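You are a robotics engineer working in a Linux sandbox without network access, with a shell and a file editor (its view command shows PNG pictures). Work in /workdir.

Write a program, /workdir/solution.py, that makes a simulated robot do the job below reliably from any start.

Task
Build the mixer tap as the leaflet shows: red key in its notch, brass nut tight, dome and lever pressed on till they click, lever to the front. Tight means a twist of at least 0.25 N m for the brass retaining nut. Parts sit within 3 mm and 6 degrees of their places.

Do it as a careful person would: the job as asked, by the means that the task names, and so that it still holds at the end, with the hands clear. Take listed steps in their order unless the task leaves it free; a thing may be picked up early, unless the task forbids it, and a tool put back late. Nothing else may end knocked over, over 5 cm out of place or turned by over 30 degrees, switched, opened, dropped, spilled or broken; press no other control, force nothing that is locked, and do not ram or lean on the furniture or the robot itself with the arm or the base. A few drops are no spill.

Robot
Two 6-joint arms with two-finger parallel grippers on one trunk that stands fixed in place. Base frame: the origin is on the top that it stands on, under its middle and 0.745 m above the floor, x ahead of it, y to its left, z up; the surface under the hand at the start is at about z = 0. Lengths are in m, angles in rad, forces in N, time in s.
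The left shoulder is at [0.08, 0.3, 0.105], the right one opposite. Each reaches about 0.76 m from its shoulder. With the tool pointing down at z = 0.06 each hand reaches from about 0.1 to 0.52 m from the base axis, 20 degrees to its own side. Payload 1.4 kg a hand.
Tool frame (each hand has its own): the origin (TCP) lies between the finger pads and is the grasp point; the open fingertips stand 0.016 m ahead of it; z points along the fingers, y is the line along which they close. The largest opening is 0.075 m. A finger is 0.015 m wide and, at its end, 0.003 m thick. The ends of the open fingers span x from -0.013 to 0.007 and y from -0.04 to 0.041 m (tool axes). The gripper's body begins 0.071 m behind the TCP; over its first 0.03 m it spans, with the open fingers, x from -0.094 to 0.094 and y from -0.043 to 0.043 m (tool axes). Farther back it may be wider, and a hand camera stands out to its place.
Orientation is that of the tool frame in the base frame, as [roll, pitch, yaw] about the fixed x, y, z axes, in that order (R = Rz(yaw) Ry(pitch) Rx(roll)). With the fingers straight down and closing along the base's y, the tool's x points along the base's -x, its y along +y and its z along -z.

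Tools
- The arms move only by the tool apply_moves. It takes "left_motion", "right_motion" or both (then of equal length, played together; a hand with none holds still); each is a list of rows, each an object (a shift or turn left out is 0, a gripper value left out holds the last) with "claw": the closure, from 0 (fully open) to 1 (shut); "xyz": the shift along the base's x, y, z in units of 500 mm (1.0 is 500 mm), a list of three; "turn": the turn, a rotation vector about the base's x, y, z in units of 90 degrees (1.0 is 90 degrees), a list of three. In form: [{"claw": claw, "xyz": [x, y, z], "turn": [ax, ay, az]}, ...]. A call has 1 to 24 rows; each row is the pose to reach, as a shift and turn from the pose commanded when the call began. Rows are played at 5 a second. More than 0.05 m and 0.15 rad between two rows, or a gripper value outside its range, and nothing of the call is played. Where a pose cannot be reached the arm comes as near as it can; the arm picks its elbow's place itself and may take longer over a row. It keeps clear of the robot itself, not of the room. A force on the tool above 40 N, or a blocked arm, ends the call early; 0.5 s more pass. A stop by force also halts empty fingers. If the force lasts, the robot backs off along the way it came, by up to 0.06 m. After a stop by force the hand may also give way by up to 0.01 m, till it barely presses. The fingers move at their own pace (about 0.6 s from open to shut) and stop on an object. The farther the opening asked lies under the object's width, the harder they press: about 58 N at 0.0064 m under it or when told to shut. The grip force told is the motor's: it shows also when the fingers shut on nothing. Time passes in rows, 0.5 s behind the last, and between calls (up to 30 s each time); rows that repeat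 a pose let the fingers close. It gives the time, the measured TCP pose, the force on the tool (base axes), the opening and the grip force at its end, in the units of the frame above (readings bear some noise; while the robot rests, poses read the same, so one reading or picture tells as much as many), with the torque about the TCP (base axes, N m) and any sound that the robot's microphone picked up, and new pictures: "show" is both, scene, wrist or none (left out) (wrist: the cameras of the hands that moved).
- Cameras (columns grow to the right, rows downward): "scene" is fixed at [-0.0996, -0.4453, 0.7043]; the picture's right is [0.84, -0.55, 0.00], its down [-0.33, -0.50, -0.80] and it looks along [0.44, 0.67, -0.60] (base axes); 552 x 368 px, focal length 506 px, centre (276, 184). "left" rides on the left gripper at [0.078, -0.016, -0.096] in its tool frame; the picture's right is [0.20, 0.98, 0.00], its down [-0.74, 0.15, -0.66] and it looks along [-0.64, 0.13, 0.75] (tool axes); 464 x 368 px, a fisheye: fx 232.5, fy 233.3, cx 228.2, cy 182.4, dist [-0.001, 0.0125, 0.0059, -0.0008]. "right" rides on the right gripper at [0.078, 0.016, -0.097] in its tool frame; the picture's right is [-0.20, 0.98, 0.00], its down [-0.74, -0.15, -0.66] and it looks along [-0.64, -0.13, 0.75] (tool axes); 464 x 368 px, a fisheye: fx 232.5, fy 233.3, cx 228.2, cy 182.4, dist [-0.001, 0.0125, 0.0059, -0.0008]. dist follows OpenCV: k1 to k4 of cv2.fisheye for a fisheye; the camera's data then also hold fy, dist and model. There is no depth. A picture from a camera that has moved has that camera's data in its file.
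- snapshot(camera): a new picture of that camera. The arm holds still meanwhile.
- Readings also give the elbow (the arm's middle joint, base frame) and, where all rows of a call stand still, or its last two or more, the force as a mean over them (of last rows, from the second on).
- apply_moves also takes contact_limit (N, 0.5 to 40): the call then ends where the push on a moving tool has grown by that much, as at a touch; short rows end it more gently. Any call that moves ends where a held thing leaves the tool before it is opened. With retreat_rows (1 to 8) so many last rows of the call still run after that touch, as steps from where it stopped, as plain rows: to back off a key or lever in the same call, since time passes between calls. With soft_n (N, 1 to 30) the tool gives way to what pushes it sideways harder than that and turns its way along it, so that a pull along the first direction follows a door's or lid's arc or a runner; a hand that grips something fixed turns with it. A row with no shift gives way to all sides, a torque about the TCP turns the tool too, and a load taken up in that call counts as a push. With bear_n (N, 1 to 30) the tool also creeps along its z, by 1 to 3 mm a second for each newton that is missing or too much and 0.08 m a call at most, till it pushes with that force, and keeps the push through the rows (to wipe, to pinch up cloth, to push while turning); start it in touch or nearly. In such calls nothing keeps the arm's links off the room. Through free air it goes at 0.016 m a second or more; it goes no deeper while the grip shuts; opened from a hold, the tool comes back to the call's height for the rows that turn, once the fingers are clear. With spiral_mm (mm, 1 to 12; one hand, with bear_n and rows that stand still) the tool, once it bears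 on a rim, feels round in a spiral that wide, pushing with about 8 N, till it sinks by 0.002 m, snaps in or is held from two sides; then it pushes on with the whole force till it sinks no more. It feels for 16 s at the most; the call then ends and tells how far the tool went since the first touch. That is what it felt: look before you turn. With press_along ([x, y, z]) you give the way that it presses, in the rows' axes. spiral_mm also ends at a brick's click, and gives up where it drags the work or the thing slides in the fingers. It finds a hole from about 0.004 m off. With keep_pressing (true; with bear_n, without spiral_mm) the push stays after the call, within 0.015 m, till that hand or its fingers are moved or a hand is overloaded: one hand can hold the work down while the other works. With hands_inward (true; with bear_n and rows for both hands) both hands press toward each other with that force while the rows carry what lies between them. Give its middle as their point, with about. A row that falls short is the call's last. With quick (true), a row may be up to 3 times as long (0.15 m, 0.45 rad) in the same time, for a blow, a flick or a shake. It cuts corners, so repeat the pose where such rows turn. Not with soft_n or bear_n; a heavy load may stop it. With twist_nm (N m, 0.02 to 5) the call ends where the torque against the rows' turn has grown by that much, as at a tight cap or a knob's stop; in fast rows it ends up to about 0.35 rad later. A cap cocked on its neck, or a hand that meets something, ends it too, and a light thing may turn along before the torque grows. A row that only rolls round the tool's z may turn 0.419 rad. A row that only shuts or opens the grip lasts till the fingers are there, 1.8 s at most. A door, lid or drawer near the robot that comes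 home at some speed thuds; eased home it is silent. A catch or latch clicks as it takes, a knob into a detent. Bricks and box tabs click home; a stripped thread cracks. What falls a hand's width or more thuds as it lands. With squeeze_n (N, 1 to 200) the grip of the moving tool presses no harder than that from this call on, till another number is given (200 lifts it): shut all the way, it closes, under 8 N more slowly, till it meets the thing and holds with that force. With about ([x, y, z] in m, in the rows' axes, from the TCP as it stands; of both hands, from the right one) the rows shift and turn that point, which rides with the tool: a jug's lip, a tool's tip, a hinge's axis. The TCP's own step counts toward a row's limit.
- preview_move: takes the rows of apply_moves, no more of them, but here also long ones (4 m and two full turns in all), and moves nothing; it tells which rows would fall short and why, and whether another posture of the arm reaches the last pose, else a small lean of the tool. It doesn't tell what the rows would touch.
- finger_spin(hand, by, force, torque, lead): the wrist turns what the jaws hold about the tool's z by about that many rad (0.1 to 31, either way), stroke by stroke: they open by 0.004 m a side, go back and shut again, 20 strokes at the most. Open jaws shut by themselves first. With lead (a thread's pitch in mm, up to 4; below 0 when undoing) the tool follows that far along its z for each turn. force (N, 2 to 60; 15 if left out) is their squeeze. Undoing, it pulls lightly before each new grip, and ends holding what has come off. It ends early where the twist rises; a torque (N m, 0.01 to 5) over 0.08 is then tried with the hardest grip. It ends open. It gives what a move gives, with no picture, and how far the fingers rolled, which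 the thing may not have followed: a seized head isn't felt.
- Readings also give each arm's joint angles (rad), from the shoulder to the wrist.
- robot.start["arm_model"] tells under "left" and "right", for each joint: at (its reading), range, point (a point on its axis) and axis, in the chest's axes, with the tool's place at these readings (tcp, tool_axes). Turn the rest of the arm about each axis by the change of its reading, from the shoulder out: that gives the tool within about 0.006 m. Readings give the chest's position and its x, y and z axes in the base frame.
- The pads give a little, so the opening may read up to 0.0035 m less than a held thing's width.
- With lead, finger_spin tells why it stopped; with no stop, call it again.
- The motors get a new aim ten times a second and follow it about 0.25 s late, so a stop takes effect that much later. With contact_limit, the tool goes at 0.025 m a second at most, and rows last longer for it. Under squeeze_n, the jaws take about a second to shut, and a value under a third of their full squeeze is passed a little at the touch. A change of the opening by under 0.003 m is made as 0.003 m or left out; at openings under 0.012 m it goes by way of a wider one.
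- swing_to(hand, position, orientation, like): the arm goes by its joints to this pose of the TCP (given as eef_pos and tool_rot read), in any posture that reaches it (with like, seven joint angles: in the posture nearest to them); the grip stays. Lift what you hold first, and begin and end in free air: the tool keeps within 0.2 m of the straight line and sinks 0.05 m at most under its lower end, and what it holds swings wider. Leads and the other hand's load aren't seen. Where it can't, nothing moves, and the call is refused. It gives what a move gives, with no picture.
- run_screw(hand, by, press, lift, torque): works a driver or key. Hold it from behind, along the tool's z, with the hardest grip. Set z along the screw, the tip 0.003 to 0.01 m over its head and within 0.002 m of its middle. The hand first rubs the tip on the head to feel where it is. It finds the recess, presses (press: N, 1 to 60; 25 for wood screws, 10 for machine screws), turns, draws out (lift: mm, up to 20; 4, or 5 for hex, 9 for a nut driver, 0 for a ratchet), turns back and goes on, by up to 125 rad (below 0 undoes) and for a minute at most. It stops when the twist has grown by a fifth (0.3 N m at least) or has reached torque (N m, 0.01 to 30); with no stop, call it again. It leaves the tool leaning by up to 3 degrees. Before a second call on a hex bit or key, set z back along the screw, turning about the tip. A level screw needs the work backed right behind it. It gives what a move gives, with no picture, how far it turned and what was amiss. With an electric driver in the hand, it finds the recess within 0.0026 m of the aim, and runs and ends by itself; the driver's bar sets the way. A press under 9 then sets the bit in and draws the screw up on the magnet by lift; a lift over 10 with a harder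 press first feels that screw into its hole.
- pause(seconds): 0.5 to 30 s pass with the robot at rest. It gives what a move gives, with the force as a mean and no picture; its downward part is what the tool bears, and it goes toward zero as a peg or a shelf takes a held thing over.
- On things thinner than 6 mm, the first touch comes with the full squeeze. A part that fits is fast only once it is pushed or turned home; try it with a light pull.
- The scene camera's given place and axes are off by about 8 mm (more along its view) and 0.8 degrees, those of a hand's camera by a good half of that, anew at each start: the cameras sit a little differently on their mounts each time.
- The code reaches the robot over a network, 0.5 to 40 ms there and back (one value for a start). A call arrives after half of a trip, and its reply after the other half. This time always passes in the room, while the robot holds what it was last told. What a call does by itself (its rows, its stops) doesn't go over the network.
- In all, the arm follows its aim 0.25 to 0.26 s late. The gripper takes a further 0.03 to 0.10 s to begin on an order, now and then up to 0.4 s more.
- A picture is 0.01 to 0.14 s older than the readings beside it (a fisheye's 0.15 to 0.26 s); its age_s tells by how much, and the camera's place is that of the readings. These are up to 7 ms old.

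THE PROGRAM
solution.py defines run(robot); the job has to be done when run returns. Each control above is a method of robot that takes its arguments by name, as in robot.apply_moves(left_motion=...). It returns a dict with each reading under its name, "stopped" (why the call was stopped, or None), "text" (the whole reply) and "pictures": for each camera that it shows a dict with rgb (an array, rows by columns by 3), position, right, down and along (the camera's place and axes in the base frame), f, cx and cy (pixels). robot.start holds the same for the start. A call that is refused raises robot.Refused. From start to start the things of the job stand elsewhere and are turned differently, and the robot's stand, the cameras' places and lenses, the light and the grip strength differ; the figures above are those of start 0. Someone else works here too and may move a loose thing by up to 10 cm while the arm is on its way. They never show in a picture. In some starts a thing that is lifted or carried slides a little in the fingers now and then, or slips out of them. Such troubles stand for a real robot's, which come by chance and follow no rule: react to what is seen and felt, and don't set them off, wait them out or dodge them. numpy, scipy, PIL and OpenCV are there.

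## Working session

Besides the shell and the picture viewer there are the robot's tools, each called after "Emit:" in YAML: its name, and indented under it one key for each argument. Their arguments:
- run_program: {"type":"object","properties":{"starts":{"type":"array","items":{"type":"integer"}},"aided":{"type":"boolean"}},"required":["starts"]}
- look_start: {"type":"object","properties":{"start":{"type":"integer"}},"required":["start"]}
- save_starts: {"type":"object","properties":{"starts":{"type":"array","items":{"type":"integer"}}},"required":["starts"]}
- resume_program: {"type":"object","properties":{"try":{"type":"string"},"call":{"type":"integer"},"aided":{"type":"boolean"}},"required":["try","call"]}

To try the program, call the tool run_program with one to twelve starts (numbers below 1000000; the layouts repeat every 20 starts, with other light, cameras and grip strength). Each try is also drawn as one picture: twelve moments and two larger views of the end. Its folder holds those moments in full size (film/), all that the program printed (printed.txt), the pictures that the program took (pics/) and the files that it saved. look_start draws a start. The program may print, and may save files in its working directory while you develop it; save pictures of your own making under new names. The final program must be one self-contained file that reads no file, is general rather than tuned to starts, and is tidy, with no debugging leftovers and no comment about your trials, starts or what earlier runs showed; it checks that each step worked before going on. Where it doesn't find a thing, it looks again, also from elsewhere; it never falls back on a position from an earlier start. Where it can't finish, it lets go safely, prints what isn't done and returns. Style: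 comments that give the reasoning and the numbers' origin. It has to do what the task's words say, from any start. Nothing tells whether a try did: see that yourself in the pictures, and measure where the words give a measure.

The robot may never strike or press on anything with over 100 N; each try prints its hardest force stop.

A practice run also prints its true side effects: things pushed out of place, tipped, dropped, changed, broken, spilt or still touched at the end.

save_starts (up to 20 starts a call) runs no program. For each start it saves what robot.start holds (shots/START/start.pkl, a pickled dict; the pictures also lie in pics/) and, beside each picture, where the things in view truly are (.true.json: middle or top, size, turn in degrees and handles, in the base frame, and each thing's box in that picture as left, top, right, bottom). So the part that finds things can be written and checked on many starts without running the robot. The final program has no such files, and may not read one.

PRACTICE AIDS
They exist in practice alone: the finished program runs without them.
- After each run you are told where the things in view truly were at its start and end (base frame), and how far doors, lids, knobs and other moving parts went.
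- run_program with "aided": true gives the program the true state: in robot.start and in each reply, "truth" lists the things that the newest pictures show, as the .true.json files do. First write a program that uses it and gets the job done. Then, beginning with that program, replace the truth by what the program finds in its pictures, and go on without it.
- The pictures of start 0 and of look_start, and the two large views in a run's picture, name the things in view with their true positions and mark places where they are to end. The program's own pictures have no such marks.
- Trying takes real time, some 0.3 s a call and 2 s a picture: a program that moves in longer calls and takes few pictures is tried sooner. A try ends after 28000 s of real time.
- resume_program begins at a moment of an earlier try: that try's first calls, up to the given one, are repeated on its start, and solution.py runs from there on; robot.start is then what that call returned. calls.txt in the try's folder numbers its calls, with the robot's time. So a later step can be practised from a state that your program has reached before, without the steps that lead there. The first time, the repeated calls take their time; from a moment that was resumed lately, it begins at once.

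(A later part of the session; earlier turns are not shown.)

```bash
cd /workdir; cat src/10_math.py src/20_view.py src/30_parts.py
```

```text
import collections
import copy
import functools
import itertools

import cv2
import numpy as np
from scipy.spatial.transform import Rotation

MM = 0.001
DEG = np.pi / 180
UP = np.array([0.0, 0.0, 1.0])


class Setback(Exception):
    """A step did not work out; the text says what was seen or felt."""


# Pictures that show nothing usable can also end in an error of the numerics.
MISHAPS = (Setback, ArithmeticError, LookupError, ValueError, cv2.error)


# ---------------------------------------------------------------- poses
# A pose is a 4 x 4 matrix. All helpers also take stacks of them.

def pose_of(position=(0, 0, 0), rotation=None):
    position = np.asarray(position, float)
    rotation = np.eye(3) if rotation is None else rotation
    pose = np.zeros(np.broadcast_shapes(position.shape[:-1], rotation.shape[:-2]) + (4, 4))
    pose[..., :3, :3], pose[..., :3, 3], pose[..., 3, 3] = rotation, position, 1
    return pose


def shift(x=0.0, y=0.0, z=0.0):
    return pose_of(np.stack(np.broadcast_arrays(x, y, z), -1))


def turn(axis, angle):
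    """The pose that turns about x (0), y (1) or z (2)."""
    i, j = (axis + 1) % 3, (axis + 2) % 3
    pose = np.tile(np.eye(4), np.shape(angle) + (1, 1))
    pose[..., i, i] = pose[..., j, j] = np.cos(angle)
    pose[..., j, i], pose[..., i, j] = np.sin(angle), -np.sin(angle)
    return pose


def twist(values):
    """The pose for a shift (first three values) and a rotation vector."""
    values = np.asarray(values, float)
    return pose_of(values[:3], cv2.Rodrigues(values[3:].copy())[0])


def inverse(pose):
    return np.linalg.inv(pose)


def carry(pose, points):
    return np.asarray(points, float) @ np.swapaxes(pose[..., :3, :3], -1, -2) + pose[..., None, :3, 3] \
        if np.ndim(points) > 1 else pose[..., :3, :3] @ np.asarray(points, float) + pose[..., :3, 3]


def gap(start, goal):
    """Shift and rotation vector from one pose to another, in base axes."""
    spin = Rotation.from_matrix(goal[:3, :3] @ start[:3, :3].T).as_rotvec()
    return np.r_[goal[:3, 3] - start[:3, 3], spin]


def moved(pose, change):
    """The pose after a change as gap() gives it."""
    return pose_of(pose[:3, 3] + change[:3], twist(change)[:3, :3] @ pose[:3, :3])


def blend(start, goal, steps):
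    change = gap(start, goal)
    return np.array([moved(start, change * k / steps) for k in range(1, steps + 1)])


def yaw_of(pose):
    return np.arctan2(pose[1, 0] - pose[0, 1], pose[0, 0] + pose[1, 1])


def lean_of(pose):
    return np.arccos(np.clip(pose[2, 2], -1, 1))


def wrap(angle):
    return (angle + np.pi) % (2 * np.pi) - np.pi


def unit(vectors):
    return vectors / (np.linalg.norm(vectors, axis=-1, keepdims=True) + 1e-12)


def length(vectors):
    return np.linalg.norm(vectors, axis=-1)


# ---------------------------------------------------------------- arm kinematics
# Link sizes and joint ranges are those of robot.start["arm_model"], with the
# angles counted from the posture "upper arm upright, fingers straight down".

FINGERS_DOWN = turn(1, np.pi)
SHOULDER = np.array([0.02, 0.0, 0.105])
UPPER_ARM = 0.264
FOREARM = np.array([0.245, 0.0, 0.06])
WRIST_DROP = 0.074
WRIST_TO_TCP = np.array([0.044, 0.0, 0.1663])
JOINT_LOW = np.array([-2.58, -1.536, -1.3, -3.107, -1.536, -2.059])     # the elbow is straight at -1.33
JOINT_HIGH = np.array([2.58, 2.059, 1.483, -0.035, 1.536, 2.059])


def links(foot, joints):
    """Poses of the five joints from the shoulder on, and of the tool, at these angles."""
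    q = np.moveaxis(np.asarray(joints, float), -1, 0)
    shoulder = shift(*foot) @ turn(2, q[0]) @ shift(*SHOULDER) @ turn(1, q[1])
    elbow = shoulder @ shift(z=UPPER_ARM) @ turn(1, q[2])
    pitch = elbow @ shift(*FOREARM) @ turn(1, q[3])
    side = pitch @ shift(z=-WRIST_DROP) @ turn(0, q[4])
    roll = side @ turn(2, q[5])
    return shoulder, elbow, pitch, side, roll, roll @ FINGERS_DOWN @ shift(*WRIST_TO_TCP)


def tool_at(foot, joints):
    return links(foot, joints)[-1]


def weight_torques(joints):
    """Roughly what the arm's weight loads each joint with (N m): 7 N each at elbow, wrist and hand."""
    frames = links(np.zeros(3), joints)
    weights = [frames[1][..., :3, 3], frames[2][..., :3, 3], carry(frames[5], (-0.02, 0, -0.11))]
    torques = np.zeros(np.shape(joints))
    for k, axis in enumerate((1, 1, 1, 0, 2)):
        for centre in weights[min(k, 2):]:
            torques[..., k + 1] += 7 * (np.cross(UP, centre - frames[k][..., :3, 3]) * frames[k][..., :3, axis]).sum(-1)
    return torques


def jacobian(joints, point):
    """Shift of a point (from the foot) and turn of the tool for each joint's turn."""
    frames = (np.eye(4),) + links(np.zeros(3), joints)
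    axes = np.array([frame[:3, axis] for frame, axis in zip(frames, (2, 1, 1, 1, 0, 2))])
    return np.hstack([np.cross(axes, point - np.array(frames)[:6, :3, 3]), axes]).T


def joints_for(foot, tool):
    """Joint angles (elbow up) for a tool pose; the elbow is straight where that is too far away."""
    centre = carry(tool, -WRIST_TO_TCP) - foot
    swing = np.arctan2(centre[..., 1], centre[..., 0])
    r = turn(2, -swing) @ tool @ FINGERS_DOWN
    pitch = np.arctan2(r[..., 0, 2], r[..., 2, 2])
    side = -np.arcsin(np.clip(r[..., 1, 2], -1, 1))
    roll = np.arctan2(r[..., 1, 0], r[..., 1, 1])
    out = np.hypot(centre[..., 0], centre[..., 1]) + WRIST_DROP * np.sin(pitch) - SHOULDER[0]
    high = centre[..., 2] + WRIST_DROP * np.cos(pitch) - SHOULDER[2]
    fore = length(FOREARM)
    bend = np.arccos(np.clip((out ** 2 + high ** 2 - UPPER_ARM ** 2 - fore ** 2) / (2 * UPPER_ARM * fore), -1, 1))
    lift = np.arctan2(out, high) - np.arctan2(fore * np.sin(bend), UPPER_ARM + fore * np.cos(bend))
    elbow = bend - np.arctan2(FOREARM[0], FOREARM[2])
    return np.stack([swing, lift, elbow, pitch - lift - elbow, side, roll], -1)


def joint_room(joints, straightest=JOINT_LOW[2]):
    """Least distance of any joint from its end stop; negative where out of reach."""
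    return np.minimum(np.minimum(joints - JOINT_LOW, JOINT_HIGH - joints).min(-1), joints[..., 2] - straightest)


def leaning(heading, lean):
    """Tool orientation whose fingers lean from straight down toward a heading.

    The jaws then close level, and the camera looks from the near side.
    """
    return turn(2, heading) @ turn(1, -np.asarray(lean)) @ FINGERS_DOWN


# ---------------------------------------------------------------- pictures

class View:
    """A picture with the best known pose of its camera (axes: right, down, along)."""

    def __init__(self, picture):
        self.rgb = np.asarray(picture["rgb"])
        self.focal = np.array([picture["f"], picture.get("fy", picture["f"])])
        self.centre = np.array([picture["cx"], picture["cy"]])
        self.bend = np.r_[picture["dist"][::-1], 1] if picture.get("model") == "fisheye" else None
        u, _, v = np.linalg.svd(np.column_stack([picture[k] for k in ("right", "down", "along")]))
        self.pose = pose_of(picture["position"], u @ v)
        self.hand = self.reading = self.opening = self.tool = None

        # Brightness and two colour differences, doubled: brass and bare board
        # often differ in colour alone.
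        red, green, blue = np.moveaxis(cv2.GaussianBlur(self.rgb.astype(np.float32), (0, 0), 0.6), -1, 0)
        grey = (red + green + blue) / 3
        self.tones = np.dstack([grey, red - green, (red + green) / 2 - blue])
        self.in_frame = np.ones(grey.shape, np.uint8)
        if self.bend is not None:
            rows, columns = np.indices(grey.shape)
            self.in_frame[np.hypot(columns - self.centre[0], rows - self.centre[1]) > self.focal[0] * 1.02] = 0
        self.clear = self.in_frame

    @property
    def eye(self):
        return self.pose[:3, 3]

    def project(self, points):
        local = (np.asarray(points, float) - self.eye) @ self.pose[:3, :3]
        if self.bend is None:
            return self.centre + self.focal * local[..., :2] / np.maximum(local[..., 2:], 1e-6)
        across = length(local[..., :2]) + 1e-12
        angle = np.minimum(np.arctan2(across, local[..., 2]), 1.7)
        return self.centre + self.focal * local[..., :2] * (angle * np.polyval(self.bend, angle ** 2) / across)[..., None]

    def own_rays(self, pixels):
        """Unit rays through pixels, in the camera's axes."""
        flat = (np.asarray(pixels, float) - self.centre) / self.focal
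        if self.bend is None:
            return unit(np.concatenate([flat, np.ones_like(flat[..., :1])], -1))
        seen = angle = length(flat)[..., None] + 1e-12
        for _ in range(5):
            angle = seen / np.polyval(self.bend, angle ** 2)
        return np.concatenate([flat * np.sin(angle) / seen, np.cos(angle)], -1)

    def rays(self, pixels):
        return self.own_rays(pixels) @ self.pose[:3, :3].T

    def on_level(self, pixels, height):
        """Where the rays through pixels meet the level plane at this height."""
        rays = self.rays(pixels)
        return self.eye + rays * (height - self.eye[2]) / np.minimum(rays[..., 2:], -1e-3)

    def shows(self, pixels, mask=None):
        return sample(self.clear if mask is None else mask, pixels, cv2.INTER_NEAREST) > 0


def sample(image, pixels, how=cv2.INTER_LINEAR):
    """The image's values at an array of pixels; zero outside it."""
    flat = np.asarray(pixels, np.float32).reshape(-1, 2)
    count = len(flat)
    # cv2.remap wants a map with sides under 32768.
    grid = np.zeros((count // 1024 + 1, 1024, 2), np.float32)
    grid.reshape(-1, 2)[:count] = flat
    values = cv2.remap(image, grid, None, how)
    return values.reshape((-1,) + image.shape[2:])[:count].reshape(np.shape(pixels)[:-1] + image.shape[2:])


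# ---------------------------------------------------------------- shapes
# Every solid gives its contours as seen from an eye (points and directions)
# and tells how far points lie from it.

class Lathe:
    """A solid of revolution about z, from a closed anticlockwise profile.

    The profile's corners are (radius, height) in mm; those with a third
    entry are sharp and show as rings.
    """

    CELL, MARGIN = 0.25, 20

    def __init__(self, profile, pose=None):
        self.pose = np.eye(4) if pose is None else pose
        corners = np.array([corner[:2] for corner in profile], float)
        sharp = [len(corner) > 2 for corner in profile]
        self.rings = corners[sharp] * MM
        sides = np.roll(corners, -1, 0) - corners
        normals = unit(np.column_stack([sides[:, 1], -sides[:, 0]]))
        smooth = unit(normals + np.roll(normals, 1, 0))
        self.walls = []
        for k, side in enumerate(sides):
            following = (k + 1) % len(sides)
            first = normals[k] if sharp[k] else smooth[k]
            last = normals[k] if sharp[following] else smooth[following]
            if max(first[0], last[0]) > 0.05:
                part = np.linspace(0, 1, int(length(side) / 1.5) + 2)[:, None]
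                self.walls.append(((corners[k] + part * side) * MM, unit(first + part * (last - first))))
        self.low = corners[:, 1].min() - self.MARGIN
        cells = np.round((corners - [0, self.low]) / self.CELL).astype(np.int32)
        section = np.zeros(cells.max(0)[::-1] + int(self.MARGIN / self.CELL), np.uint8)
        cv2.fillPoly(section, [cells], 1)
        self.field = (cv2.distanceTransform(1 - section, cv2.DIST_L2, 5)
                      - cv2.distanceTransform(section, cv2.DIST_L2, 5)) * self.CELL * MM

    def contours(self, eye, spacing):
        points, directions = [np.zeros((0, 3))], [np.zeros((0, 3))]
        for radius, height in self.rings:
            angle = np.linspace(0, 2 * np.pi, max(8, int(2 * np.pi * radius / spacing)), endpoint=False)
            points.append(np.column_stack([radius * np.cos(angle), radius * np.sin(angle), np.full_like(angle, height)]))
            directions.append(np.column_stack([-np.sin(angle), np.cos(angle), 0 * angle]))
        away, bearing = np.hypot(eye[0], eye[1]) + 1e-9, np.arctan2(eye[1], eye[0])
        for places, normals in self.walls:
            # The outline is where the surface's normal is square to the line
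            # of sight. Solve for the angle on a fine profile, then thin it out.
            fine = np.linspace(0, len(places) - 1, 12 * len(places))
            r, h, nr, nh = (np.interp(fine, np.arange(len(places)), v) for v in (*places.T, *normals.T))
            cosine = (nr * r + nh * (h - eye[2])) / (np.maximum(nr, 1e-6) * away)
            r, h, nr, nh, cosine = (v[np.abs(cosine) <= 1] for v in (r, h, nr, nh, cosine))
            for hand in (-1, 1) if len(r) > 1 else ():
                angle = bearing + hand * np.arccos(cosine)
                point = np.column_stack([r * np.cos(angle), r * np.sin(angle), h])
                normal = np.column_stack([nr * np.cos(angle), nr * np.sin(angle), nh])
                direction = unit(np.cross(normal, point - eye))
                run = np.r_[0, np.cumsum(np.abs((np.diff(point, axis=0) * direction[1:]).sum(1)))]
                keep = np.unique(np.searchsorted(run, np.arange(spacing / 2, run[-1], spacing)))
                points.append(point[keep])
                directions.append(direction[keep])
        return np.vstack(points), np.vstack(directions)

    def distance(self, points):
        cells = np.stack([np.hypot(points[..., 0], points[..., 1]) / MM, points[..., 2] / MM - self.low], -1) / self.CELL
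        within = np.clip(cells, 0, np.array(self.field.shape[::-1]) - 1)
        return sample(self.field, within, cv2.INTER_NEAREST) + length(cells - within) * self.CELL * MM


class Block:
    """A box between two corners (mm); its edges stop short of rounded corners."""

    def __init__(self, low, high, pose=None, rounded=0.0):
        self.pose = np.eye(4) if pose is None else pose
        self.low, self.high, self.rounded = np.array(low) * MM, np.array(high) * MM, rounded * MM

    def contours(self, eye, spacing):
        points, directions = [], []
        for axis in range(2 if self.rounded else 3):
            first, last = self.low[axis] + self.rounded, self.high[axis] - self.rounded
            count = max(1, int(round((last - first) / spacing)))
            for sides in itertools.product((self.low, self.high), repeat=2):
                edge = np.empty((count, 3))
                edge[:, axis] = first + (np.arange(count) + 0.5) * (last - first) / count
                for side, other in zip(sides, ((axis + 1) % 3, (axis + 2) % 3)):
                    edge[:, other] = side[other]
                points.append(edge)
                directions.append(np.tile(np.eye(3)[axis], (count, 1)))
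        return np.vstack(points), np.vstack(directions)

    def distance(self, points):
        beyond = np.maximum(self.low - points, points - self.high)
        return length(np.maximum(beyond, 0)) + np.minimum(beyond.max(-1), 0)


def rod(start, end, radius):
    """A round bar between two points (mm) whose ends do not show."""
    start, end = np.array(start, float), np.array(end, float)
    along = unit(end - start)
    size = length(end - start)
    axes = np.column_stack([[1, 0, 0], np.cross(along, [1, 0, 0]), along])
    bar = Lathe([(0, 0), (radius, 0, 1), (radius, size, 1), (0, size)], pose_of(start * MM, axes))
    bar.rings = []
    return bar


def placed(shape, pose):
    """The same solids, moved to a pose."""
    solids = [copy.copy(solid) for solid in shape]
    for solid in solids:
        solid.pose = pose @ solid.pose
    return solids


def distance_to(shape, points):
    """How far points (in the shape's axes) lie from its solids; negative inside."""
    return np.min([solid.distance(carry(inverse(solid.pose), points)) for solid in shape], 0)


def seen_contours(shape, eye, spacing, hiding=()):
    """The contours of a list of solids that an eye can see, in the shape's axes.

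    hiding lists other shapes, with their poses in these axes.
    """
    points, directions = [], []
    for solid in shape:
        own, along = solid.contours(carry(inverse(solid.pose), eye), spacing)
        points.append(carry(solid.pose, own))
        directions.append(along @ solid.pose[:3, :3].T)
    points, directions = np.vstack(points), np.vstack(directions)
    # Step toward the eye: finely near by, where the walls are thin.
    steps = np.r_[np.arange(1, 60, 1.2), np.arange(60, 200, 4)] * MM
    sight = points[:, None] + unit(eye - points)[:, None] * np.minimum(steps, length(eye - points)[:, None])[..., None]
    hidden = distance_to(shape, sight).min(1) < -0.6 * MM
    for other, pose in hiding:
        hidden |= distance_to(other, carry(inverse(pose), sight)).min(1) < -0.6 * MM
    return points[~hidden], directions[~hidden]


# ---------------------------------------------------------------- fitting contours to edges

STEP_PX = 0.5


def across_contours(view, points, directions, place, mask=None):
    """The contour points that the view shows, their pixels, and the normals there."""
    pixels = view.project(place(points))
    along = view.project(place(points + directions * 1e-4)) - pixels
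    keep = view.shows(pixels, mask) & (length(along) > 0.005)
    return points[keep], pixels[keep], unit(along[keep])[:, ::-1] * [1, -1]


def edge_peaks(view, pixels, normals, reach, mask=None):
    """Edges across a contour: their offsets (px) and their strengths (0 to 1)."""
    offsets = np.arange(-reach - 1.5, reach + 1.51, STEP_PX)
    line = pixels[:, None] + normals[:, None] * offsets[:, None]
    along = np.column_stack([-normals[:, 1], normals[:, 0]])[:, None]
    strips = np.array([sample(view.tones, line + k * along) for k in (-2, -1, 0, 1, 2)])
    tones = strips.mean(0)
    across = length(tones[:, 2:] - tones[:, :-2])
    # An edge that runs the contour's way changes across it, not along it.
    lengthwise = length(strips[3:].mean(0) - strips[:2].mean(0))[:, 1:-1] / 3
    slope = np.maximum(across - 0.7 * lengthwise, 0) / (tones[:, 1:-1, 0] + 25)
    before, here, after = slope[:, :-2], slope[:, 1:-1], slope[:, 2:]
    peak = (here > before) & (here >= after) & view.shows(line[:, 2:-2], mask)
    fine = np.clip(0.5 * (before - after) / np.minimum(before - 2 * here + after, -1e-9), -0.5, 0.5)
    # Grain gives slopes of about 0.01, so 0.035 counts as half an edge.
    return offsets[2:-2] + fine * STEP_PX, peak * here ** 2 / (here ** 2 + 0.035 ** 2)


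def match_edges(offsets, strengths, slopes, centre, spread, rng, tolerance=0.6):
    """The parameters that lay contour points on edges, and how well each then lies.

    A point moves by slopes @ x pixels. The parameters are scaled so that their
    prior is a unit normal about centre; they are searched within spread of 0.
    """
    order = np.argsort(-strengths, 1)[:, :max(4, offsets.shape[1] // 7)]
    grid = np.arange(offsets.min() - 2, offsets.max() + 2, STEP_PX)
    offsets, strengths = np.take_along_axis(offsets, order, 1), np.take_along_axis(strengths, order, 1)
    rows = np.arange(len(slopes))
    x, scatter = np.zeros(len(centre)), np.eye(len(centre)) * spread ** 2
    widest = np.percentile(length(slopes), 75) * spread
    # Random search, narrowing as the edges are blurred less.
    for blur in np.geomspace(max(widest / 3, 0.8), 0.8, 6) if widest > 0.8 else ():
        table = (strengths[:, None] * np.exp(-0.5 * ((grid[:, None] - offsets[:, None]) / blur) ** 2)).max(2)
        trials = np.vstack([x, rng.multivariate_normal(x, scatter, 250 * len(x))])
        cells = np.clip(np.rint((trials @ slopes.T - grid[0]) / STEP_PX), 0, len(grid) - 1).astype(int)
        score = table[rows, cells].sum(1) - ((trials - centre) ** 2).sum(1)
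        best = trials[np.argsort(-score)[:10 * len(x)]]
        x, scatter = best[0], np.atleast_2d(np.cov(best.T)) * 1.5 + np.eye(len(x)) * 1e-4
    # Then least squares on the nearest edges. Neighbouring points share their
    # errors, so each counts as if it were good to only 1.5 px.
    for blur in np.geomspace(1.0, tolerance, 8):
        support = strengths * np.exp(-0.5 * ((offsets - (slopes @ x)[:, None]) / blur) ** 2)
        nearest = support.argmax(1)
        weighted = slopes.T * support[rows, nearest] / 1.5 ** 2
        x = np.linalg.solve(weighted @ slopes + np.eye(len(x)), weighted @ offsets[rows, nearest] + centre)
    return x, support[rows, nearest]


def fit_contours(views, contours, place, size, start=None, rounds=3, spread=1.0, whole_frame=False):
    """Fit size parameters (each with a unit normal prior) to the edges in views.

    contours(view, x) gives the points and directions to be matched, and
    place(view, x, points) puts such points into the base frame. Returns the
    parameters and the support (0 to 1) of each point, view by view.
    """
    rng = np.random.default_rng(0)
    x = np.zeros(size) if start is None else np.array(start, float)
    for _ in range(rounds):
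        seen = []
        for view in views:
            points, pixels, normals = across_contours(view, *contours(view, x), lambda p: place(view, x, p),
                                                      view.in_frame if whole_frame else None)
            slopes = np.column_stack([((view.project(place(view, x + 1e-3 * e, points)) - pixels) * normals).sum(1)
                                      for e in np.eye(size)]) / 1e-3
            seen.append((pixels, normals, slopes))
        slopes = np.vstack([entry[2] for entry in seen])
        if len(slopes) < 10:
            return x, [np.zeros(0) for _ in views]
        reach = np.ceil(np.clip(2.5 * spread * np.percentile(length(slopes), 90), 3, 40))
        peaks = [edge_peaks(view, pixels, normals, reach, view.in_frame if whole_frame else None)
                 for view, (pixels, normals, _) in zip(views, seen)]
        step, support = match_edges(*(np.vstack(part) for part in zip(*peaks)), slopes, -x, spread, rng)
        x = x + step
        spread *= 0.3
    return x, np.split(support, np.cumsum([len(entry[0]) for entry in seen])[:-1])


def support_of(fit):
    return fit[1]


def fit_shape(views, shape, guess, doubt, hiding=(), rider=None, pivot=np.eye(4), spacing_px=2.5):
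    """The pose of a shape near a guess, and the share of its contours that show.

    doubt gives how far off the guess may be: three shifts and three turns of
    the pivot (a pose in the shape's axes), zero for what is known. If the
    shape rides on something, rider(view) gives that thing's pose and the
    guess is relative to it.
    """
    basis = np.diag(doubt)[:, np.flatnonzero(doubt)]
    before, after = guess @ pivot, inverse(pivot)

    def pose_in(view, x):
        return (np.eye(4) if rider is None else rider(view)) @ before @ twist(basis @ x) @ after

    def contours(view, x):
        back = inverse(pose_in(view, x))
        eye = carry(back, view.eye)
        return seen_contours(shape, eye, spacing_px * length(eye) / view.focal[0],
                             [(other, back @ pose) for other, pose in hiding])

    x, support = fit_contours(views, contours, lambda view, x, points: carry(pose_in(view, x), points),
                              basis.shape[1])
    support = np.concatenate(support)
    return before @ twist(basis @ x) @ after, support.sum() / max(len(support), 30)


# ---------------------------------------------------------------- the parts
# Sizes in mm, measured in close pictures. A part's origin is the middle of its
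# underside and its front (tube, key, blade) points along -y. The tap's origin
# is the middle of the brass body's upper rim, its notch toward -y.

BOARD_Z = 9 * MM
RIM_Z = 144 * MM
SLAB = [Block((-125, -130.3, -133), (125, 39.7, -105), rounded=12)]
BODY = [Lathe([(0, -105), (28.4, -105, 1), (28.4, -102), (26.5, -100), (26.5, -77, 1), (20.8, -77, 1), (20.8, -15, 1),
               (20.7, -0.4, 1), (18, -0.4, 1), (18, -35, 1), (0, -35)])]


GAPE = 19 * MM      # by so much the jaws are wider than a thing on their way to it


class Part:
    """A loose part: its shape, where the pads take it and how it goes onto the tap.

    width       across the place where the pads take it
    tip         height of the fingertips on it
    entry       height of its underside over the rim where it first can meet the tap
    snug        the same where it is past every edge that it could hang on
    caught      the same below which it only has to be pressed or screwed on
    seat        the same where it is home
    push        the most force (N) that it is pressed with
    waist       a round place (pose, with z along it, and width) to take it by when it has fallen over
    bulk        balls (x, y, z, radius) that cover it
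    limb        the solids that stick out of it and that the fingers must miss
    crown       opening and height at which fingertips can press on it from above
    stances     its poses on level ground, the usual one first
    """

    def __init__(self, name, core, width, tip, entry, snug, caught, seat, push, waist, bulk, limb=(), crown=None, stances=(shift(),)):
        self.name, self.core, self.limb, self.shape = name, core, list(limb), core + list(limb)
        self.push, self.stances = push, np.array(stances)
        self.width, self.tip, self.entry, self.snug, self.caught, self.seat = np.array([width, tip, entry, snug, caught, seat]) * MM
        self.waist, self.waist_width = waist[0], waist[1] * MM
        self.gape = self.width + GAPE
        self.bulk = np.array(bulk) * MM
        self.crown = None if crown is None else np.array(crown) * MM
        self.keyed = len(self.shape) > 1


SPOUT = Part("spout", [Lathe([(21.45, 0, 1), (25.6, 0, 1), (25.6, 59.5, 1), (21.45, 59.5, 1)])],
             width=51, tip=14, entry=0, snug=-66, caught=-69, seat=-74.5, push=10,
             waist=(shift(0, -65 * MM, 44.7 * MM) @ turn(0, 67.5 * DEG), 18),
             bulk=[(0, 0, 18, 29), (0, 0, 40, 29), (0, -178, 58, 13), (0, -172, 79, 13)]
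             + [(0, -y, 16 + 0.42 * y, 12) for y in range(40, 160, 16)],
             limb=[rod((0, -27, 29), (0, -155, 82), 9), rod((0, -178, 80), (0, -178, 52), 9)],
             # Its tube tips it over onto the outlet, unless it stands on its rests.
             stances=[shift(0, 16 * MM, 7 * MM) @ turn(0, 16 * DEG), shift()])
# Taken by the flats of its stem, so that the jaws themselves set the key's direction.
CARTRIDGE = Part("cartridge", [Block((-4, -4.9, 49), (4, 4.9, 66.4)), Block((-2.8, -20.5, 22.3), (2.8, -17, 32.8)),
                               Lathe([(0, 0), (17.1, 0, 1), (17.6, 10.4, 1), (17.6, 34, 1), (11.3, 34, 1), (11.3, 49.2, 1), (0, 49.2)])],
                 width=9, tip=52, entry=0, snug=-8, caught=-24.5, seat=-35, push=26, crown=(0, 66.4),
                 waist=(shift(z=13 * MM), 35), bulk=[(0, 0, 17, 23), (0, 0, 50, 17)])
NUT = Part("nut", [Lathe([(21.3, 0, 1), (23.7, 0, 1), (23.7, 13.2, 1), (11.8, 13.2, 1), (11.8, 10.2, 1), (21.3, 10.2)])],
           width=48, tip=2.5, entry=22, snug=-0.5, caught=-1, seat=-10, push=6, waist=(shift(z=3 * MM), 48),
           bulk=[(x, y, 8, 13) for x in (-10, 10) for y in (-10, 10)])
DOME = Part("dome", [Lathe([(24.8, 0, 1), (27.6, 0, 1), (27.6, 15), (27.2, 18.5), (25.7, 22), (22.4, 25), (18, 26.8),
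                            (12.5, 27.9, 1), (12.5, 19.7, 1), (24.8, 17)])],
            width=55, tip=3, entry=14, snug=-5, caught=-3, seat=-15, push=25, crown=(32, 26.5), waist=(shift(z=8 * MM), 55),
            bulk=[(x, y, 15, 17) for x in (-10, 10) for y in (-10, 10)])
# Chrome walls mirror the board and hardly show; the two dots and the blade's flat top do.
BLADE = shift(0, -20 * MM, 21.6 * MM) @ turn(0, -0.073)
LEVER = Part("lever", [Lathe([(0, 0), (20.3, 0, 1), (20.3, 18), (19.5, 23), (14, 24.9), (7, 25.7), (0, 26)])]
             + [Lathe([(0, 25), (2.45, 25), (2.45, 26, 1), (0, 26)], shift(x * MM)) for x in (-5.15, 5.15)],
             width=40, tip=4, entry=32, snug=24, caught=26, seat=18, push=25, crown=(12, 26), waist=(shift(z=9 * MM), 40),
             bulk=[(0, 0, 16, 21)] + [(0, -y, 20 + 0.075 * y, 11) for y in range(30, 100, 13)],
             limb=[Block((-7.3, -80.3, -2.3), (7.3, 4.2, 2.3), BLADE), Block((-8.5, -81.5, -0.5), (8.5, 6, 0.5), BLADE)])
PARTS = [SPOUT, CARTRIDGE, NUT, DOME, LEVER]

# The kit board (origin: the middle of its top, x ahead) with its rests, and the
# leaflet that leans back just behind it.
BOARD = [Block((-155, -420, -9), (155, 420, 0))]
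MAT = [Block((-115, -135, 0), (75, 135, 2))]
RESTS = [Lathe([(0, 0), (19.5, 0, 1), (19.5, 15, 1), (0, 15)], shift(60 * MM, 250 * MM)),
         Block((-76, 230, 0), (-64, 270, 55)), Block((-96, -230, 0), (-84, -190, 20))]
LEAFLET = [Block((0, -600, -50), (300, 600, 340), shift(162 * MM) @ turn(1, 25 * DEG))]
# The table, the camera's pole and the arms' own feet. Table and board count as 4 mm
# lower than they are, for fingertips may come that much nearer to them than to other things.
ROOM = [Block((-500, -900, -100), (900, 900, -4)), Block((-100, -50, 0), (50, 50, 700))] \
    + [Lathe([(0, 0), (70, 0), (70, 150), (0, 150)], shift(0.06, y)) for y in (-0.3, 0.3)]
KIT = placed(BOARD, shift(z=-4 * MM)) + RESTS + LEAFLET
```

```bash
cd /workdir; cat src/40_calib.py src/50_rig.py src/60_survey.py
```

```text
# ---------------------------------------------------------------- the hands' true places
# The motors' readings are off by about a degree a joint and the cameras sit
# up to a centimetre from their given places. Both are measured from pictures.

# Edges of one finger as its camera sees them (mm, tool axes, y from the pad
# outward), each with the number of points to match.
FINGER_EDGES = [((-12, 0, 4.6), (-43.5, 0, -40.5), 24), ((-12, 0, 4.6), (-4.9, 0, 12.4), 2),
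                ((-4.9, 0, 12.4), (8.3, 0.3, 16), 2), ((8.3, 0.3, 16), (7.8, 6.2, -14.8), 10),
                ((7.8, 6.2, -14.8), (8.8, 17.9, -45.5), 20), ((5.6, 0, 9.5), (11.4, 0, -50.5), 14)]
# The finger's end and its root as convex pieces, and the rail it runs on.
FINGER_PIECES = [[(8, 0, 16), (-5, 0, 12.5), (-12, 0, 4.6), (-26, 0, -15), (8, 6.2, -15), (8, 0, -15)],
                 [(-26, 0, -15), (8, 6.2, -15), (8, 0, -15), (-64, 0, -70), (13, 0, -72), (13, 30, -72), (9, 26, -60)]]
RAIL = list(itertools.product((-70, 20), (-62, 62), (-66, -140)))


def both_fingers(points, opening):
    return np.vstack([points + [0, opening / 2, 0], points * [1, -1, 1] - [0, opening / 2, 0]])


def pairs_between(corners, count):
    """Points on all lines between the corners (mm) of a convex piece."""
    part = np.linspace(0, 1, count)[:, None]
    return np.vstack([a + part * (b - a) for a, b in itertools.combinations(np.array(corners) * MM, 2)])


class Hand:
    """What is known of one arm: where its tool and camera truly are for a reading."""

    def __init__(self, side, start):
        self.side = side
        first_axis = np.array(start["arm_model"][side]["point"][0]) + start["chest position"]
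        self.foot = np.array([first_axis[0], first_axis[1], start["chest position"][2] - SHOULDER[2]])
        self.mount = inverse(self.reading(start)) @ View(start["pictures"][side]).pose
        self.offsets, self.give, self.base = np.zeros(6), np.zeros(6), np.eye(4)
        self.effort = np.zeros(6)       # joint torques with which it presses on something

    def reading(self, reply):
        rotation = Rotation.from_euler("xyz", reply[self.side + "_tool_rot"]).as_matrix()
        return pose_of(reply[self.side + "_eef_pos"], rotation)

    def joint_error(self, joints):
        """True minus read angles: fixed offsets, and flex under the arm's weight and effort."""
        return self.offsets + self.give * (weight_torques(joints) - self.effort)

    def true_links(self, joints):
        return [self.base @ frame for frame in links(self.foot, joints + self.joint_error(joints))]

    def true_tool(self, reading):
        return self.true_links(joints_for(self.foot, reading))[-1]

    def joints_to_reach(self, tool):
        """The joint readings at which the tool truly has this pose."""
        joints = joints_for(self.foot, inverse(self.base) @ tool)
        return joints - self.joint_error(joints - self.offsets)

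    def place(self, view):
        """Give a picture of this hand's camera its pose, and mask the fingers in it."""
        view.tool = self.true_tool(view.reading)
        view.pose = view.tool @ self.mount
        pieces = [pairs_between(RAIL, 12)]
        for piece in FINGER_PIECES:
            pieces += np.split(both_fingers(pairs_between(piece, 6), view.opening), 2)
        covered = np.zeros_like(view.in_frame)
        for piece in pieces:
            outline = cv2.convexHull(np.rint(view.project(carry(view.tool, piece))).astype(np.int32))
            cv2.fillConvexPoly(covered, outline, 1)
        view.clear = view.in_frame * (1 - cv2.dilate(covered, np.ones((5, 5), np.uint8)))

    def find_mount(self, views):
        """Shift the camera on its mount till the fingers' edges lie where the views show them."""
        points, directions = [], []
        for first, last, count in FINGER_EDGES:
            first, last = np.array(first) * MM, np.array(last) * MM
            points.append(first + (np.arange(count)[:, None] + 0.5) / count * (last - first))
            directions.append(np.tile(unit(last - first), (count, 1)))
        points, directions = np.vstack(points), np.vstack(directions)
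        for view in views:
            self.place(view)
        doubt = 6 * MM
        x, support = fit_contours(
            views, lambda view, x: (both_fingers(points, view.opening), both_fingers(directions, 0)),
            lambda view, x, places: carry(view.tool, places - x * doubt), 3, whole_frame=True)
        self.mount = shift(*x * doubt) @ self.mount
        for view in views:
            self.place(view)
        return np.concatenate(support).mean()


def features_of(view):
    """Rays (camera axes) and descriptors of the picture's distinctive spots."""
    grey = (255 * (view.tones[..., 0] / 255) ** 0.6).astype(np.uint8)
    grey = cv2.createCLAHE(2.0, (6, 6)).apply(grey)
    mask = cv2.erode(view.clear, np.ones((9, 9), np.uint8))
    spots, descriptors = cv2.SIFT_create(700, contrastThreshold=0.012).detectAndCompute(grey, mask)
    if len(spots) < 2:
        return np.zeros((2, 3)), np.zeros((2, 128))
    # OpenCV's SIFT works on a doubled picture and reports 0.25 px too much.
    return view.own_rays(np.array([spot.pt for spot in spots]) - 0.25), unit(np.sqrt(descriptors))


def matched_rays(views):
    """Rows of (view, other view, ray, other ray) that seem to show the same spot."""
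    features = [features_of(view) for view in views]
    rows = [np.zeros((0, 8))]
    for i, j in itertools.combinations(range(len(views)), 2):
        likeness = features[i][1] @ features[j][1].T
        best = likeness.argmax(1)
        second, first = np.sqrt(2.0001 - 2 * np.partition(likeness, -2, 1)[:, -2:].T)
        own = np.flatnonzero((likeness.argmax(0)[best] == np.arange(len(best))) & (first < 0.78 * second))
        a, b = features[i][0][own], features[j][0][best[own]]
        base = views[j].eye - views[i].eye
        skew = (np.cross(unit(base), a @ views[i].pose[:3, :3].T) * (b @ views[j].pose[:3, :3].T)).sum(1)
        keep = np.flatnonzero(np.abs(skew) < 0.15)
        if len(keep) >= 8 and length(base) > 0.02:
            keep = keep[np.argsort(first[own][keep])[:80]]
            rows.append(np.column_stack([np.tile([i, j], (len(keep), 1)), a[keep], b[keep]]))
    return np.vstack(rows)


# What is sought of an arm, as (usual value, scatter), measured on this robot:
# the six joints' offsets, their give (rad per N m), the camera's turn on its
# mount, and the shift and tilt of the arm's foot.
UNKNOWNS = np.vstack([np.array([(0, 0.7), (0, 0.8), (1.3, 0.8), (-0.7, 2.4), (0, 1.5), (0, 2)]) * DEG,
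                      [(0, 0), (0.0003, 0.0007), (0.0005, 0.002), (0.002, 0.007), (0.02, 0.008), (0.007, 0.02)],
                      np.array([(0, 0.35)] * 3) * DEG, np.array([(4.5, 12), (0, 4), (-1, 4)]) * MM,
                      np.array([(0, 0.3), (-1.2, 0.5), (0, 0)]) * DEG])
# In usual working postures the fingertips lie only some millimetres from their reading.
USUAL = joints_for(np.zeros(3), shift([0.24, 0.34, 0.3, 0.3], [0, 0, -0.15, 0.15], [0.04, 0.11, 0.08, 0.08]) @ FINGERS_DOWN)
TIP_DOUBT = np.array([4, 5, 3]) * MM
PLAY = 0.1 * DEG


def calibrate(hands, views):
    """Fit the arms' errors so that the rays to the same spot meet in all views.

    A camera turns about the fingertips, which find_mount has pinned, and each
    view has the play of the joints to itself. Returns the number of matches
    that then agree within a pixel.
    """
    spots = matched_rays(views)
    first, second = spots[:, :2].T.astype(int)
    mounts = [hand.mount for hand in hands]
    joints = np.array([joints_for(view.hand.foot, view.reading) for view in views])
    shared = len(hands) * len(UNKNOWNS)

    def cameras(x):
        poses = np.zeros((len(views), 4, 4))
        played = joints + x[shared:].reshape(-1, 6) * PLAY
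        for hand, mount, scaled in zip(hands, mounts, x[:shared].reshape(len(hands), -1)):
            hand.offsets, hand.give, swivel, stand = np.split(UNKNOWNS[:, 0] + scaled * UNKNOWNS[:, 1], [6, 12, 15])
            hand.mount = twist(np.r_[0, 0, 0, swivel]) @ mount
            hand.base = shift(*hand.foot) @ twist(stand) @ shift(*-hand.foot)
            own = np.array([view.hand is hand for view in views])
            poses[own] = hand.true_links(played[own])[-1] @ hand.mount
        return poses

    def misses(x):
        """By how many pixels the rays miss each other, then how far the fingertips are off."""
        poses = cameras(x)
        a = np.einsum("nij,nj->ni", poses[first, :3, :3], spots[:, 2:5])
        b = np.einsum("nij,nj->ni", poses[second, :3, :3], spots[:, 5:8])
        base = unit(poses[second, :3, 3] - poses[first, :3, 3])
        across_a, across_b = np.cross(base, a), np.cross(base, b)
        skew = (across_a * b).sum(1) / np.sqrt((across_a ** 2 + across_b ** 2).sum(1))
        tips = [(hand.true_links(USUAL)[-1] - tool_at(hand.foot, USUAL))[:, :3, 3] / TIP_DOUBT for hand in hands]
        return np.r_[skew * views[0].focal[0], np.ravel(tips)]

    x = np.zeros(shared + 6 * len(views))
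    # Gauss-Newton steps that heed a match less and less beyond a narrowing tolerance (px).
    for tolerance in (12, 8, 5, 3, 2, 1.4, 1, 0.6, 0.6):
        miss, step = misses(x), np.zeros(len(x))
        slopes = np.column_stack([misses(x + 1e-4 * e) - miss for e in np.eye(len(x))]) / 1e-4
        for _ in range(6):
            weights = np.ones(len(miss))
            weights[:len(spots)] = 1 / (tolerance ** 2 + (miss + slopes @ step)[:len(spots)] ** 2)
            weighted = slopes.T * weights
            step = -np.linalg.solve(weighted @ slopes + np.eye(len(x)), weighted @ miss + x)
        x = x + step
    agreeing = int((np.abs(misses(x)[:len(spots)]) < 1).sum())
    for view, pose in zip(views, cameras(x)):
        view.hand.place(view)
        view.pose, view.tool = pose, pose @ inverse(view.hand.mount)
    return agreeing


# ---------------------------------------------------------------- keeping clear

# Balls (x, y, z, radius in mm, tool axes) that cover one finger (y from its pad
# outward), and the gripper's body with its motor, the camera and its stalk.
FINGER_BALLS = np.array([(3, 2, 11, 5), (-4, 2, 8, 5), (3, 3, 1, 5), (-5, 3, 0, 5), (-12, 3, -3, 5), (1, 4, -12, 8),
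                         (-17, 3, -14, 7), (0, 8, -29, 11), (-24, 6, -29, 11), (-1, 12, -52, 17), (-36, 10, -52, 19)]) * MM
HAND_BALLS = np.array([(x, y, -93, 27) for x in (-68, -37, -6) for y in (-32, 0, 32)]
                      + [(-44, 0, -130, 45), (-44, 0, -170, 48), (25, 0, -118, 20), (55, 0, -112, 20),
                         (85, 16, -104, 24), (85, -16, -104, 24)]) * MM
LINK_RADIUS = 0.05


def hand_balls(opening):
    fingers = np.column_stack([both_fingers(FINGER_BALLS[:, :3], opening), np.tile(FINGER_BALLS[:, 3], 2)])
    return np.vstack([fingers, HAND_BALLS])


def arm_balls(hand, joints, opening, load=None):
    """Centres (base frame) and radii of balls that cover an arm and its load."""
    _, elbow, wrist, _, _, tool = hand.true_links(joints)
    own = hand_balls(opening) if load is None else np.vstack([hand_balls(opening), load])
    part = np.linspace(0, 1, 5)[:, None]
    forearm = elbow[..., None, :3, 3] * (1 - part) + wrist[..., None, :3, 3] * part
    return (np.concatenate([carry(tool, own[:, :3]), forearm], -2), np.r_[own[:, 3], np.full(len(part), LINK_RADIUS)])


def clearance(things, centres, radii):
    """The least distance between balls and things, given as (shape, pose)."""
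    least = np.full(centres.shape[:-2], np.inf)
    for shape, pose in things:
        least = np.minimum(least, (distance_to(shape, carry(inverse(pose), centres)) - radii).min(-1))
    return least


# ---------------------------------------------------------------- moving

OPEN = 0.075
JOINT_MARGIN = 0.07     # the command runs ahead of the sagging arm by about this much
STRETCHED = -0.95       # with a straighter elbow than this, the joints' friction is read as 40 N along the arm
STIFFNESS = np.array([80.0, 80, 80, 10, 10, 10])    # N m per rad that a joint lags, felt on a fixed thing


class Rig:
    """The robot, moved and read in true poses."""

    def __init__(self, robot):
        self.robot, self.reply = robot, robot.start
        self.hands = [Hand(side, robot.start) for side in ("left", "right")]
        self.rng = np.random.default_rng(0)
        self.lead = np.zeros(6)     # how far the command has run ahead of the joints since they last were free
        self.clicked = False

    def move(self, hand, rows, **options):
        """Play rows. False if they fell short or met the resistance that was sought; any other stop is a setback."""
        try:
            self.reply = self.robot.apply_moves(**{hand.side + "_motion": rows}, **options)
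        except self.robot.Refused as refusal:
            raise Setback("a move was refused: %s" % refusal)
        self.clicked |= any(sound in str(self.reply.get("heard")) for sound in ("snap", "click"))
        stop = self.reply["stopped"]
        if not stop and "out of reach" not in self.reply["text"]:
            return True
        sought = stop and ("torque" in stop or "blocked" in stop and hand.effort.any())
        self.lead, hand.effort = np.zeros(6), np.zeros(6)
        if stop and not sought:
            raise Setback(stop.split(";")[0])
        return False

    def other(self, hand):
        return self.hands[hand is self.hands[0]]

    def tool(self, hand):
        return hand.true_tool(hand.reading(self.reply))

    def joints(self, hand):
        return joints_for(hand.foot, hand.reading(self.reply))

    def opening(self, hand):
        return self.reply[hand.side + "_gripper_width"]

    def force(self, hand):
        return np.array(self.reply[hand.side + "_contact_force"])

    def torque(self, hand):
        return np.array(self.reply[hand.side + "_moment"])

    def view_of(self, hand, reply):
        view = View(reply["pictures"][hand.side])
        view.hand, view.reading, view.opening = hand, hand.reading(reply), reply[hand.side + "_gripper_width"]
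        hand.place(view)
        return view

    def look(self, hand):
        """A picture, after rows that stand still: it is a quarter second older than its reading."""
        self.move(hand, [{}] * 2, show="wrist")
        return self.view_of(hand, self.reply)

    def jaws(self, hand, opening, squeeze=200):
        self.move(hand, [{"claw": float(np.clip(1 - opening / OPEN, 0, 1))}] * 2, squeeze_n=squeeze)
        return self.opening(hand)

    def play(self, hand, path, **options):
        """Run through joint angles, one set a row.

        Rows count from the last command, and these are reckoned from the last
        reading: so whatever the arm lags behind its command is made up for.
        """
        poses = tool_at(hand.foot, np.asarray(path))
        origin = hand.reading(self.reply)
        for first in range(0, len(poses), 24):
            batch = poses[first:first + 24]
            changes = [gap(origin, pose) for pose in batch]
            rows = [{"xyz": list(change[:3] / 0.5), "turn": list(change[3:] / (90 * DEG))} for change in changes]
            if not self.move(hand, rows, **options):
                return False
            origin = batch[-1]
        self.lead = self.lead + path[-1] - self.joints(hand)
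        return True

    def follow(self, hand, tools, **options):
        """Run through tool poses, one a row."""
        path = hand.joints_to_reach(tools)
        if joint_room(path).min() < 0:
            raise Setback("the %s arm cannot reach along that way" % hand.side)
        return self.play(hand, path, **options)

    def glide(self, hand, goal, step=0.025):
        """Take the tool straight to a goal."""
        change = gap(self.tool(hand), goal)
        self.follow(hand, blend(self.tool(hand), goal, int(max(length(change[:3]) / step, length(change[3:]) / 0.12)) + 1))

    def settle(self, hand, goal, within=0.7 * MM):
        """Glide to a goal in free air and correct till friction has let the tool get there."""
        for share in (1, 1, 0.7, 0.7, 0.7):
            change = gap(self.tool(hand), goal)
            if length(change[:3] * [1, 1, 0.5]) < within and length(change[3:]) < 0.6 * DEG:
                break
            self.glide(hand, moved(self.tool(hand), change * share))
        self.lead = np.zeros(6)

    def bear(self, hand, goal, point, force=(0, 0, 0), torque=(0, 0, 0)):
        """Step toward a goal while bearing on a point with a force and a torque.

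        A command that merely lies beyond the work would tip the soft wrist and
        wedge the part. So each joint is led by just what its share of the load bends it.
        """
        joints = self.joints(hand)
        effort = jacobian(joints, point - hand.foot).T @ np.r_[force, torque]
        more, hand.effort = (effort - hand.effort) / STIFFNESS, effort
        aim = np.clip(hand.joints_to_reach(goal) + more + self.lead, JOINT_LOW + 0.04, JOINT_HIGH - 0.04) - self.lead
        return self.play(hand, self.sweep(hand, joints, aim))

    def ease(self, hand):
        """Take the command back to where the arm is, so that it bears on nothing."""
        joints, hand.effort = self.joints(hand), np.zeros(6)
        self.play(hand, self.sweep(hand, joints, joints - self.lead))
        self.lead = np.zeros(6)

    def sweep(self, hand, start, goal):
        """Joint angles from start to goal, in steps that are short enough for rows."""
        tools = tool_at(hand.foot, np.linspace(start, goal, 13))
        steps = np.array([gap(a, b) for a, b in zip(tools, tools[1:])])
        count = int(12 * max(length(steps[:, :3]).max() / 0.035, length(steps[:, 3:]).max() / 0.12)) + 1
        return np.linspace(start, goal, count + 1)[1:]

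    def room(self, hand, joints, things, opening=None, load=None):
        """Clearance of an arm from things and from the other arm."""
        centres, radii = arm_balls(hand, joints, self.opening(hand) if opening is None else opening, load)
        idle = self.other(hand)
        others, sizes = (part[2 * len(FINGER_BALLS) - 1::2] for part in arm_balls(idle, self.joints(idle), OPEN))
        # The robot itself refuses to bring its arms within some centimetres.
        apart = (length(centres[..., ::3, None, :] - others) - sizes - radii[::3, None]).min((-1, -2)) - 0.05
        return np.minimum(clearance(things, centres, radii), apart)

    def way_to(self, hand, goal, things, load):
        """Joint angles from where the arm is to a goal, between which it keeps clear of things."""
        start = self.joints(hand)
        ends = self.room(hand, np.array([start, goal]), things, load=load)
        for spread in np.linspace(0, 1, 500):
            # Stops on the way are the ends, or what lies between, with shoulder and forearm raised.
            parts = np.sort(self.rng.uniform(-0.3, 1.3, self.rng.integers(1, 4) if spread else 0)).clip(0, 1)
            stops = start + parts[:, None] * (goal - start) + self.rng.normal(size=(len(parts), 6)) * 0.3 * spread * self.rng.random()
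            stops += self.rng.uniform(0.1, 0.35 + 1.2 * spread, (len(parts), 1)) \
                * self.rng.uniform([0, -0.7, -0.9, 0, 0, 0], [0, -0.1, 0, 0.6, 0, 0], (len(parts), 6))
            stops[:, 2] = np.maximum(stops[:, 2], STRETCHED + 0.1)
            stops = [start, *np.clip(stops, JOINT_LOW + 0.12, JOINT_HIGH - 0.12), goal]
            path = np.vstack([np.linspace(a, b, 16) for a, b in zip(stops, stops[1:])])
            tcp = tool_at(hand.foot, path)[:, :3, 3]
            # Keep 25 mm off (15 if that is hard), or as much as the nearer end of the way allows.
            wanted = np.minimum(ends[0] + 0.3 * length(tcp - tcp[0]), ends[1] + 0.3 * length(tcp - tcp[-1]))
            wanted = np.minimum(wanted, 0.025 - 0.01 * spread) - 0.002 - 0.004 * spread
            if (self.room(hand, path, things, load=load) >= wanted).all():
                return stops
        raise Setback("the %s arm finds no clear way" % hand.side)

    def travel(self, hand, goal, things, load=None):
        """Take the arm to joint angles, round whatever is in the way."""
        if joint_room(goal) < 0:
            raise Setback("the %s arm cannot reach that pose" % hand.side)
        for _ in range(3):
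            way = self.way_to(hand, goal, things, load)
            self.play(hand, np.vstack([self.sweep(hand, a, b) for a, b in zip(way, way[1:])]))
            if np.abs(self.joints(hand) - goal).max() < 0.12:
                return
        raise Setback("the %s arm does not get where it is sent" % hand.side)


# ---------------------------------------------------------------- looking round

# Postures of the left arm that keep the hand above 0.19 m, over the tallest
# part, and together show the whole board from several sides. The first is also
# where an idle arm waits, well off to its own side.
SURVEY = np.array([[0.69, -0.04, -0.13, -0.14, -0.28, -1.7], [-0.87, 0.08, -0.21, -0.18, 0.29, 0.61],
                   [-0.32, 0.21, -0.18, -0.6, -1.19, 1.28], [-0.11, 0.56, -0.73, -0.3, -0.95, 1.67],
                   [0.0, -0.1, -0.95, -0.13, -1.08, 1.29], [0.34, -0.16, -0.23, -0.22, 0.26, 1.66]])
MIRROR = np.array([-1, 1, 1, 1, -1, -1])
# While it is not known what stands where, the hands keep out of this layer.
UNKNOWN = [([Block((-500, -900, -100), (900, 900, 150))], np.eye(4))]
CLEAR_SIGHT = unit(np.array([-0.3, 0, 0.95]))       # tool axes; from the camera past the fingertips


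def postures(hand):
    return SURVEY * (MIRROR if hand.side == "right" else 1)


def rise(rig, hand, lift, step=0.015):
    """Take the TCP straight up. As far as the arm needs it, the fingers tip outward and the hand draws in."""
    start = rig.tool(hand)
    out = unit((start[:3, 3] - hand.foot) * [1, 1, 0])
    dodges = np.array([np.r_[-back * out, np.cross(out, UP) * tip] for back in np.linspace(0, step, 6) for tip in np.linspace(0, 0.12, 9)])
    straightest = min(STRETCHED, rig.joints(hand)[2] - JOINT_MARGIN)
    path, dodged = [], np.zeros(6)
    for height in np.linspace(0, lift, int(lift / step) + 2)[1:]:
        joints = hand.joints_to_reach(np.array([moved(start, dodged + dodge + np.r_[height * UP, 0, 0, 0]) for dodge in dodges]))
        best = np.argmax(np.minimum(joint_room(joints, straightest), JOINT_MARGIN))
        if joint_room(joints[best]) > -0.05:
            dodged = dodged + dodges[best]
            path.append(joints[best])
    if path:
        rig.play(hand, path)


def retire(rig, hand, things):
    """Take an empty hand up and out of the way."""
    if np.abs(rig.joints(hand) - postures(hand)[0]).max() > 0.15:
        if rig.tool(hand)[2, 3] < 0.2:
            rise(rig, hand, 0.2 - rig.tool(hand)[2, 3])
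        rig.travel(hand, postures(hand)[0], things)


def survey(rig, hands, things):
    """Pictures of the whole board from the cameras of these empty hands."""
    views = []
    for hand in hands:
        retire(rig, hand, things)
    for hand in hands:
        rig.jaws(hand, OPEN)
        for joints in np.roll(postures(hand), -1, 0):
            if rig.room(hand, joints, things) > 0.01:
                rig.travel(hand, joints, things)
                views.append(rig.look(hand))
    return views


def look_from_elsewhere(rig, hands, point, views, things):
    """A near picture of a point, from a side from which these views do not show it; None if no hand can take one."""
    known = np.array([unit(view.eye - point) for view in views
                      if view.shows(view.project(point)) and length(view.eye - point) < 0.4] + [-UP])
    best = (-np.inf, None, None)
    for hand in hands:
        joints = rig.rng.uniform((-1.5, -0.4, STRETCHED + 0.1, -1.4, -1.2, -1.8), (1.5, 1.1, 0.5, -0.13, 1.2, 1.8), (30000, 6))
        tools = hand.true_links(joints)[-1]
        away = (tools @ hand.mount)[:, :3, 3] - point
        aimed = np.flatnonzero(((tools[:, :3, :3] @ CLEAR_SIGHT * unit(away)).sum(1) < -0.95) & (length(away) < 0.4))
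        # A turn of 30 degrees from every known side is worth going 0.1 m farther off.
        worth = np.arccos((unit(away[aimed]) @ known.T).max(1)) - 5 * length(away[aimed])
        if len(aimed):
            worth[rig.room(hand, joints[aimed], things) < 0.02] = -np.inf
            if worth.max() > best[0]:
                best = (worth.max(), hand, joints[aimed[worth.argmax()]])
    _, hand, joints = best
    if hand is not None:
        rig.travel(hand, joints, things)
        view = rig.look(hand)
        retire(rig, hand, things)
        return view
```

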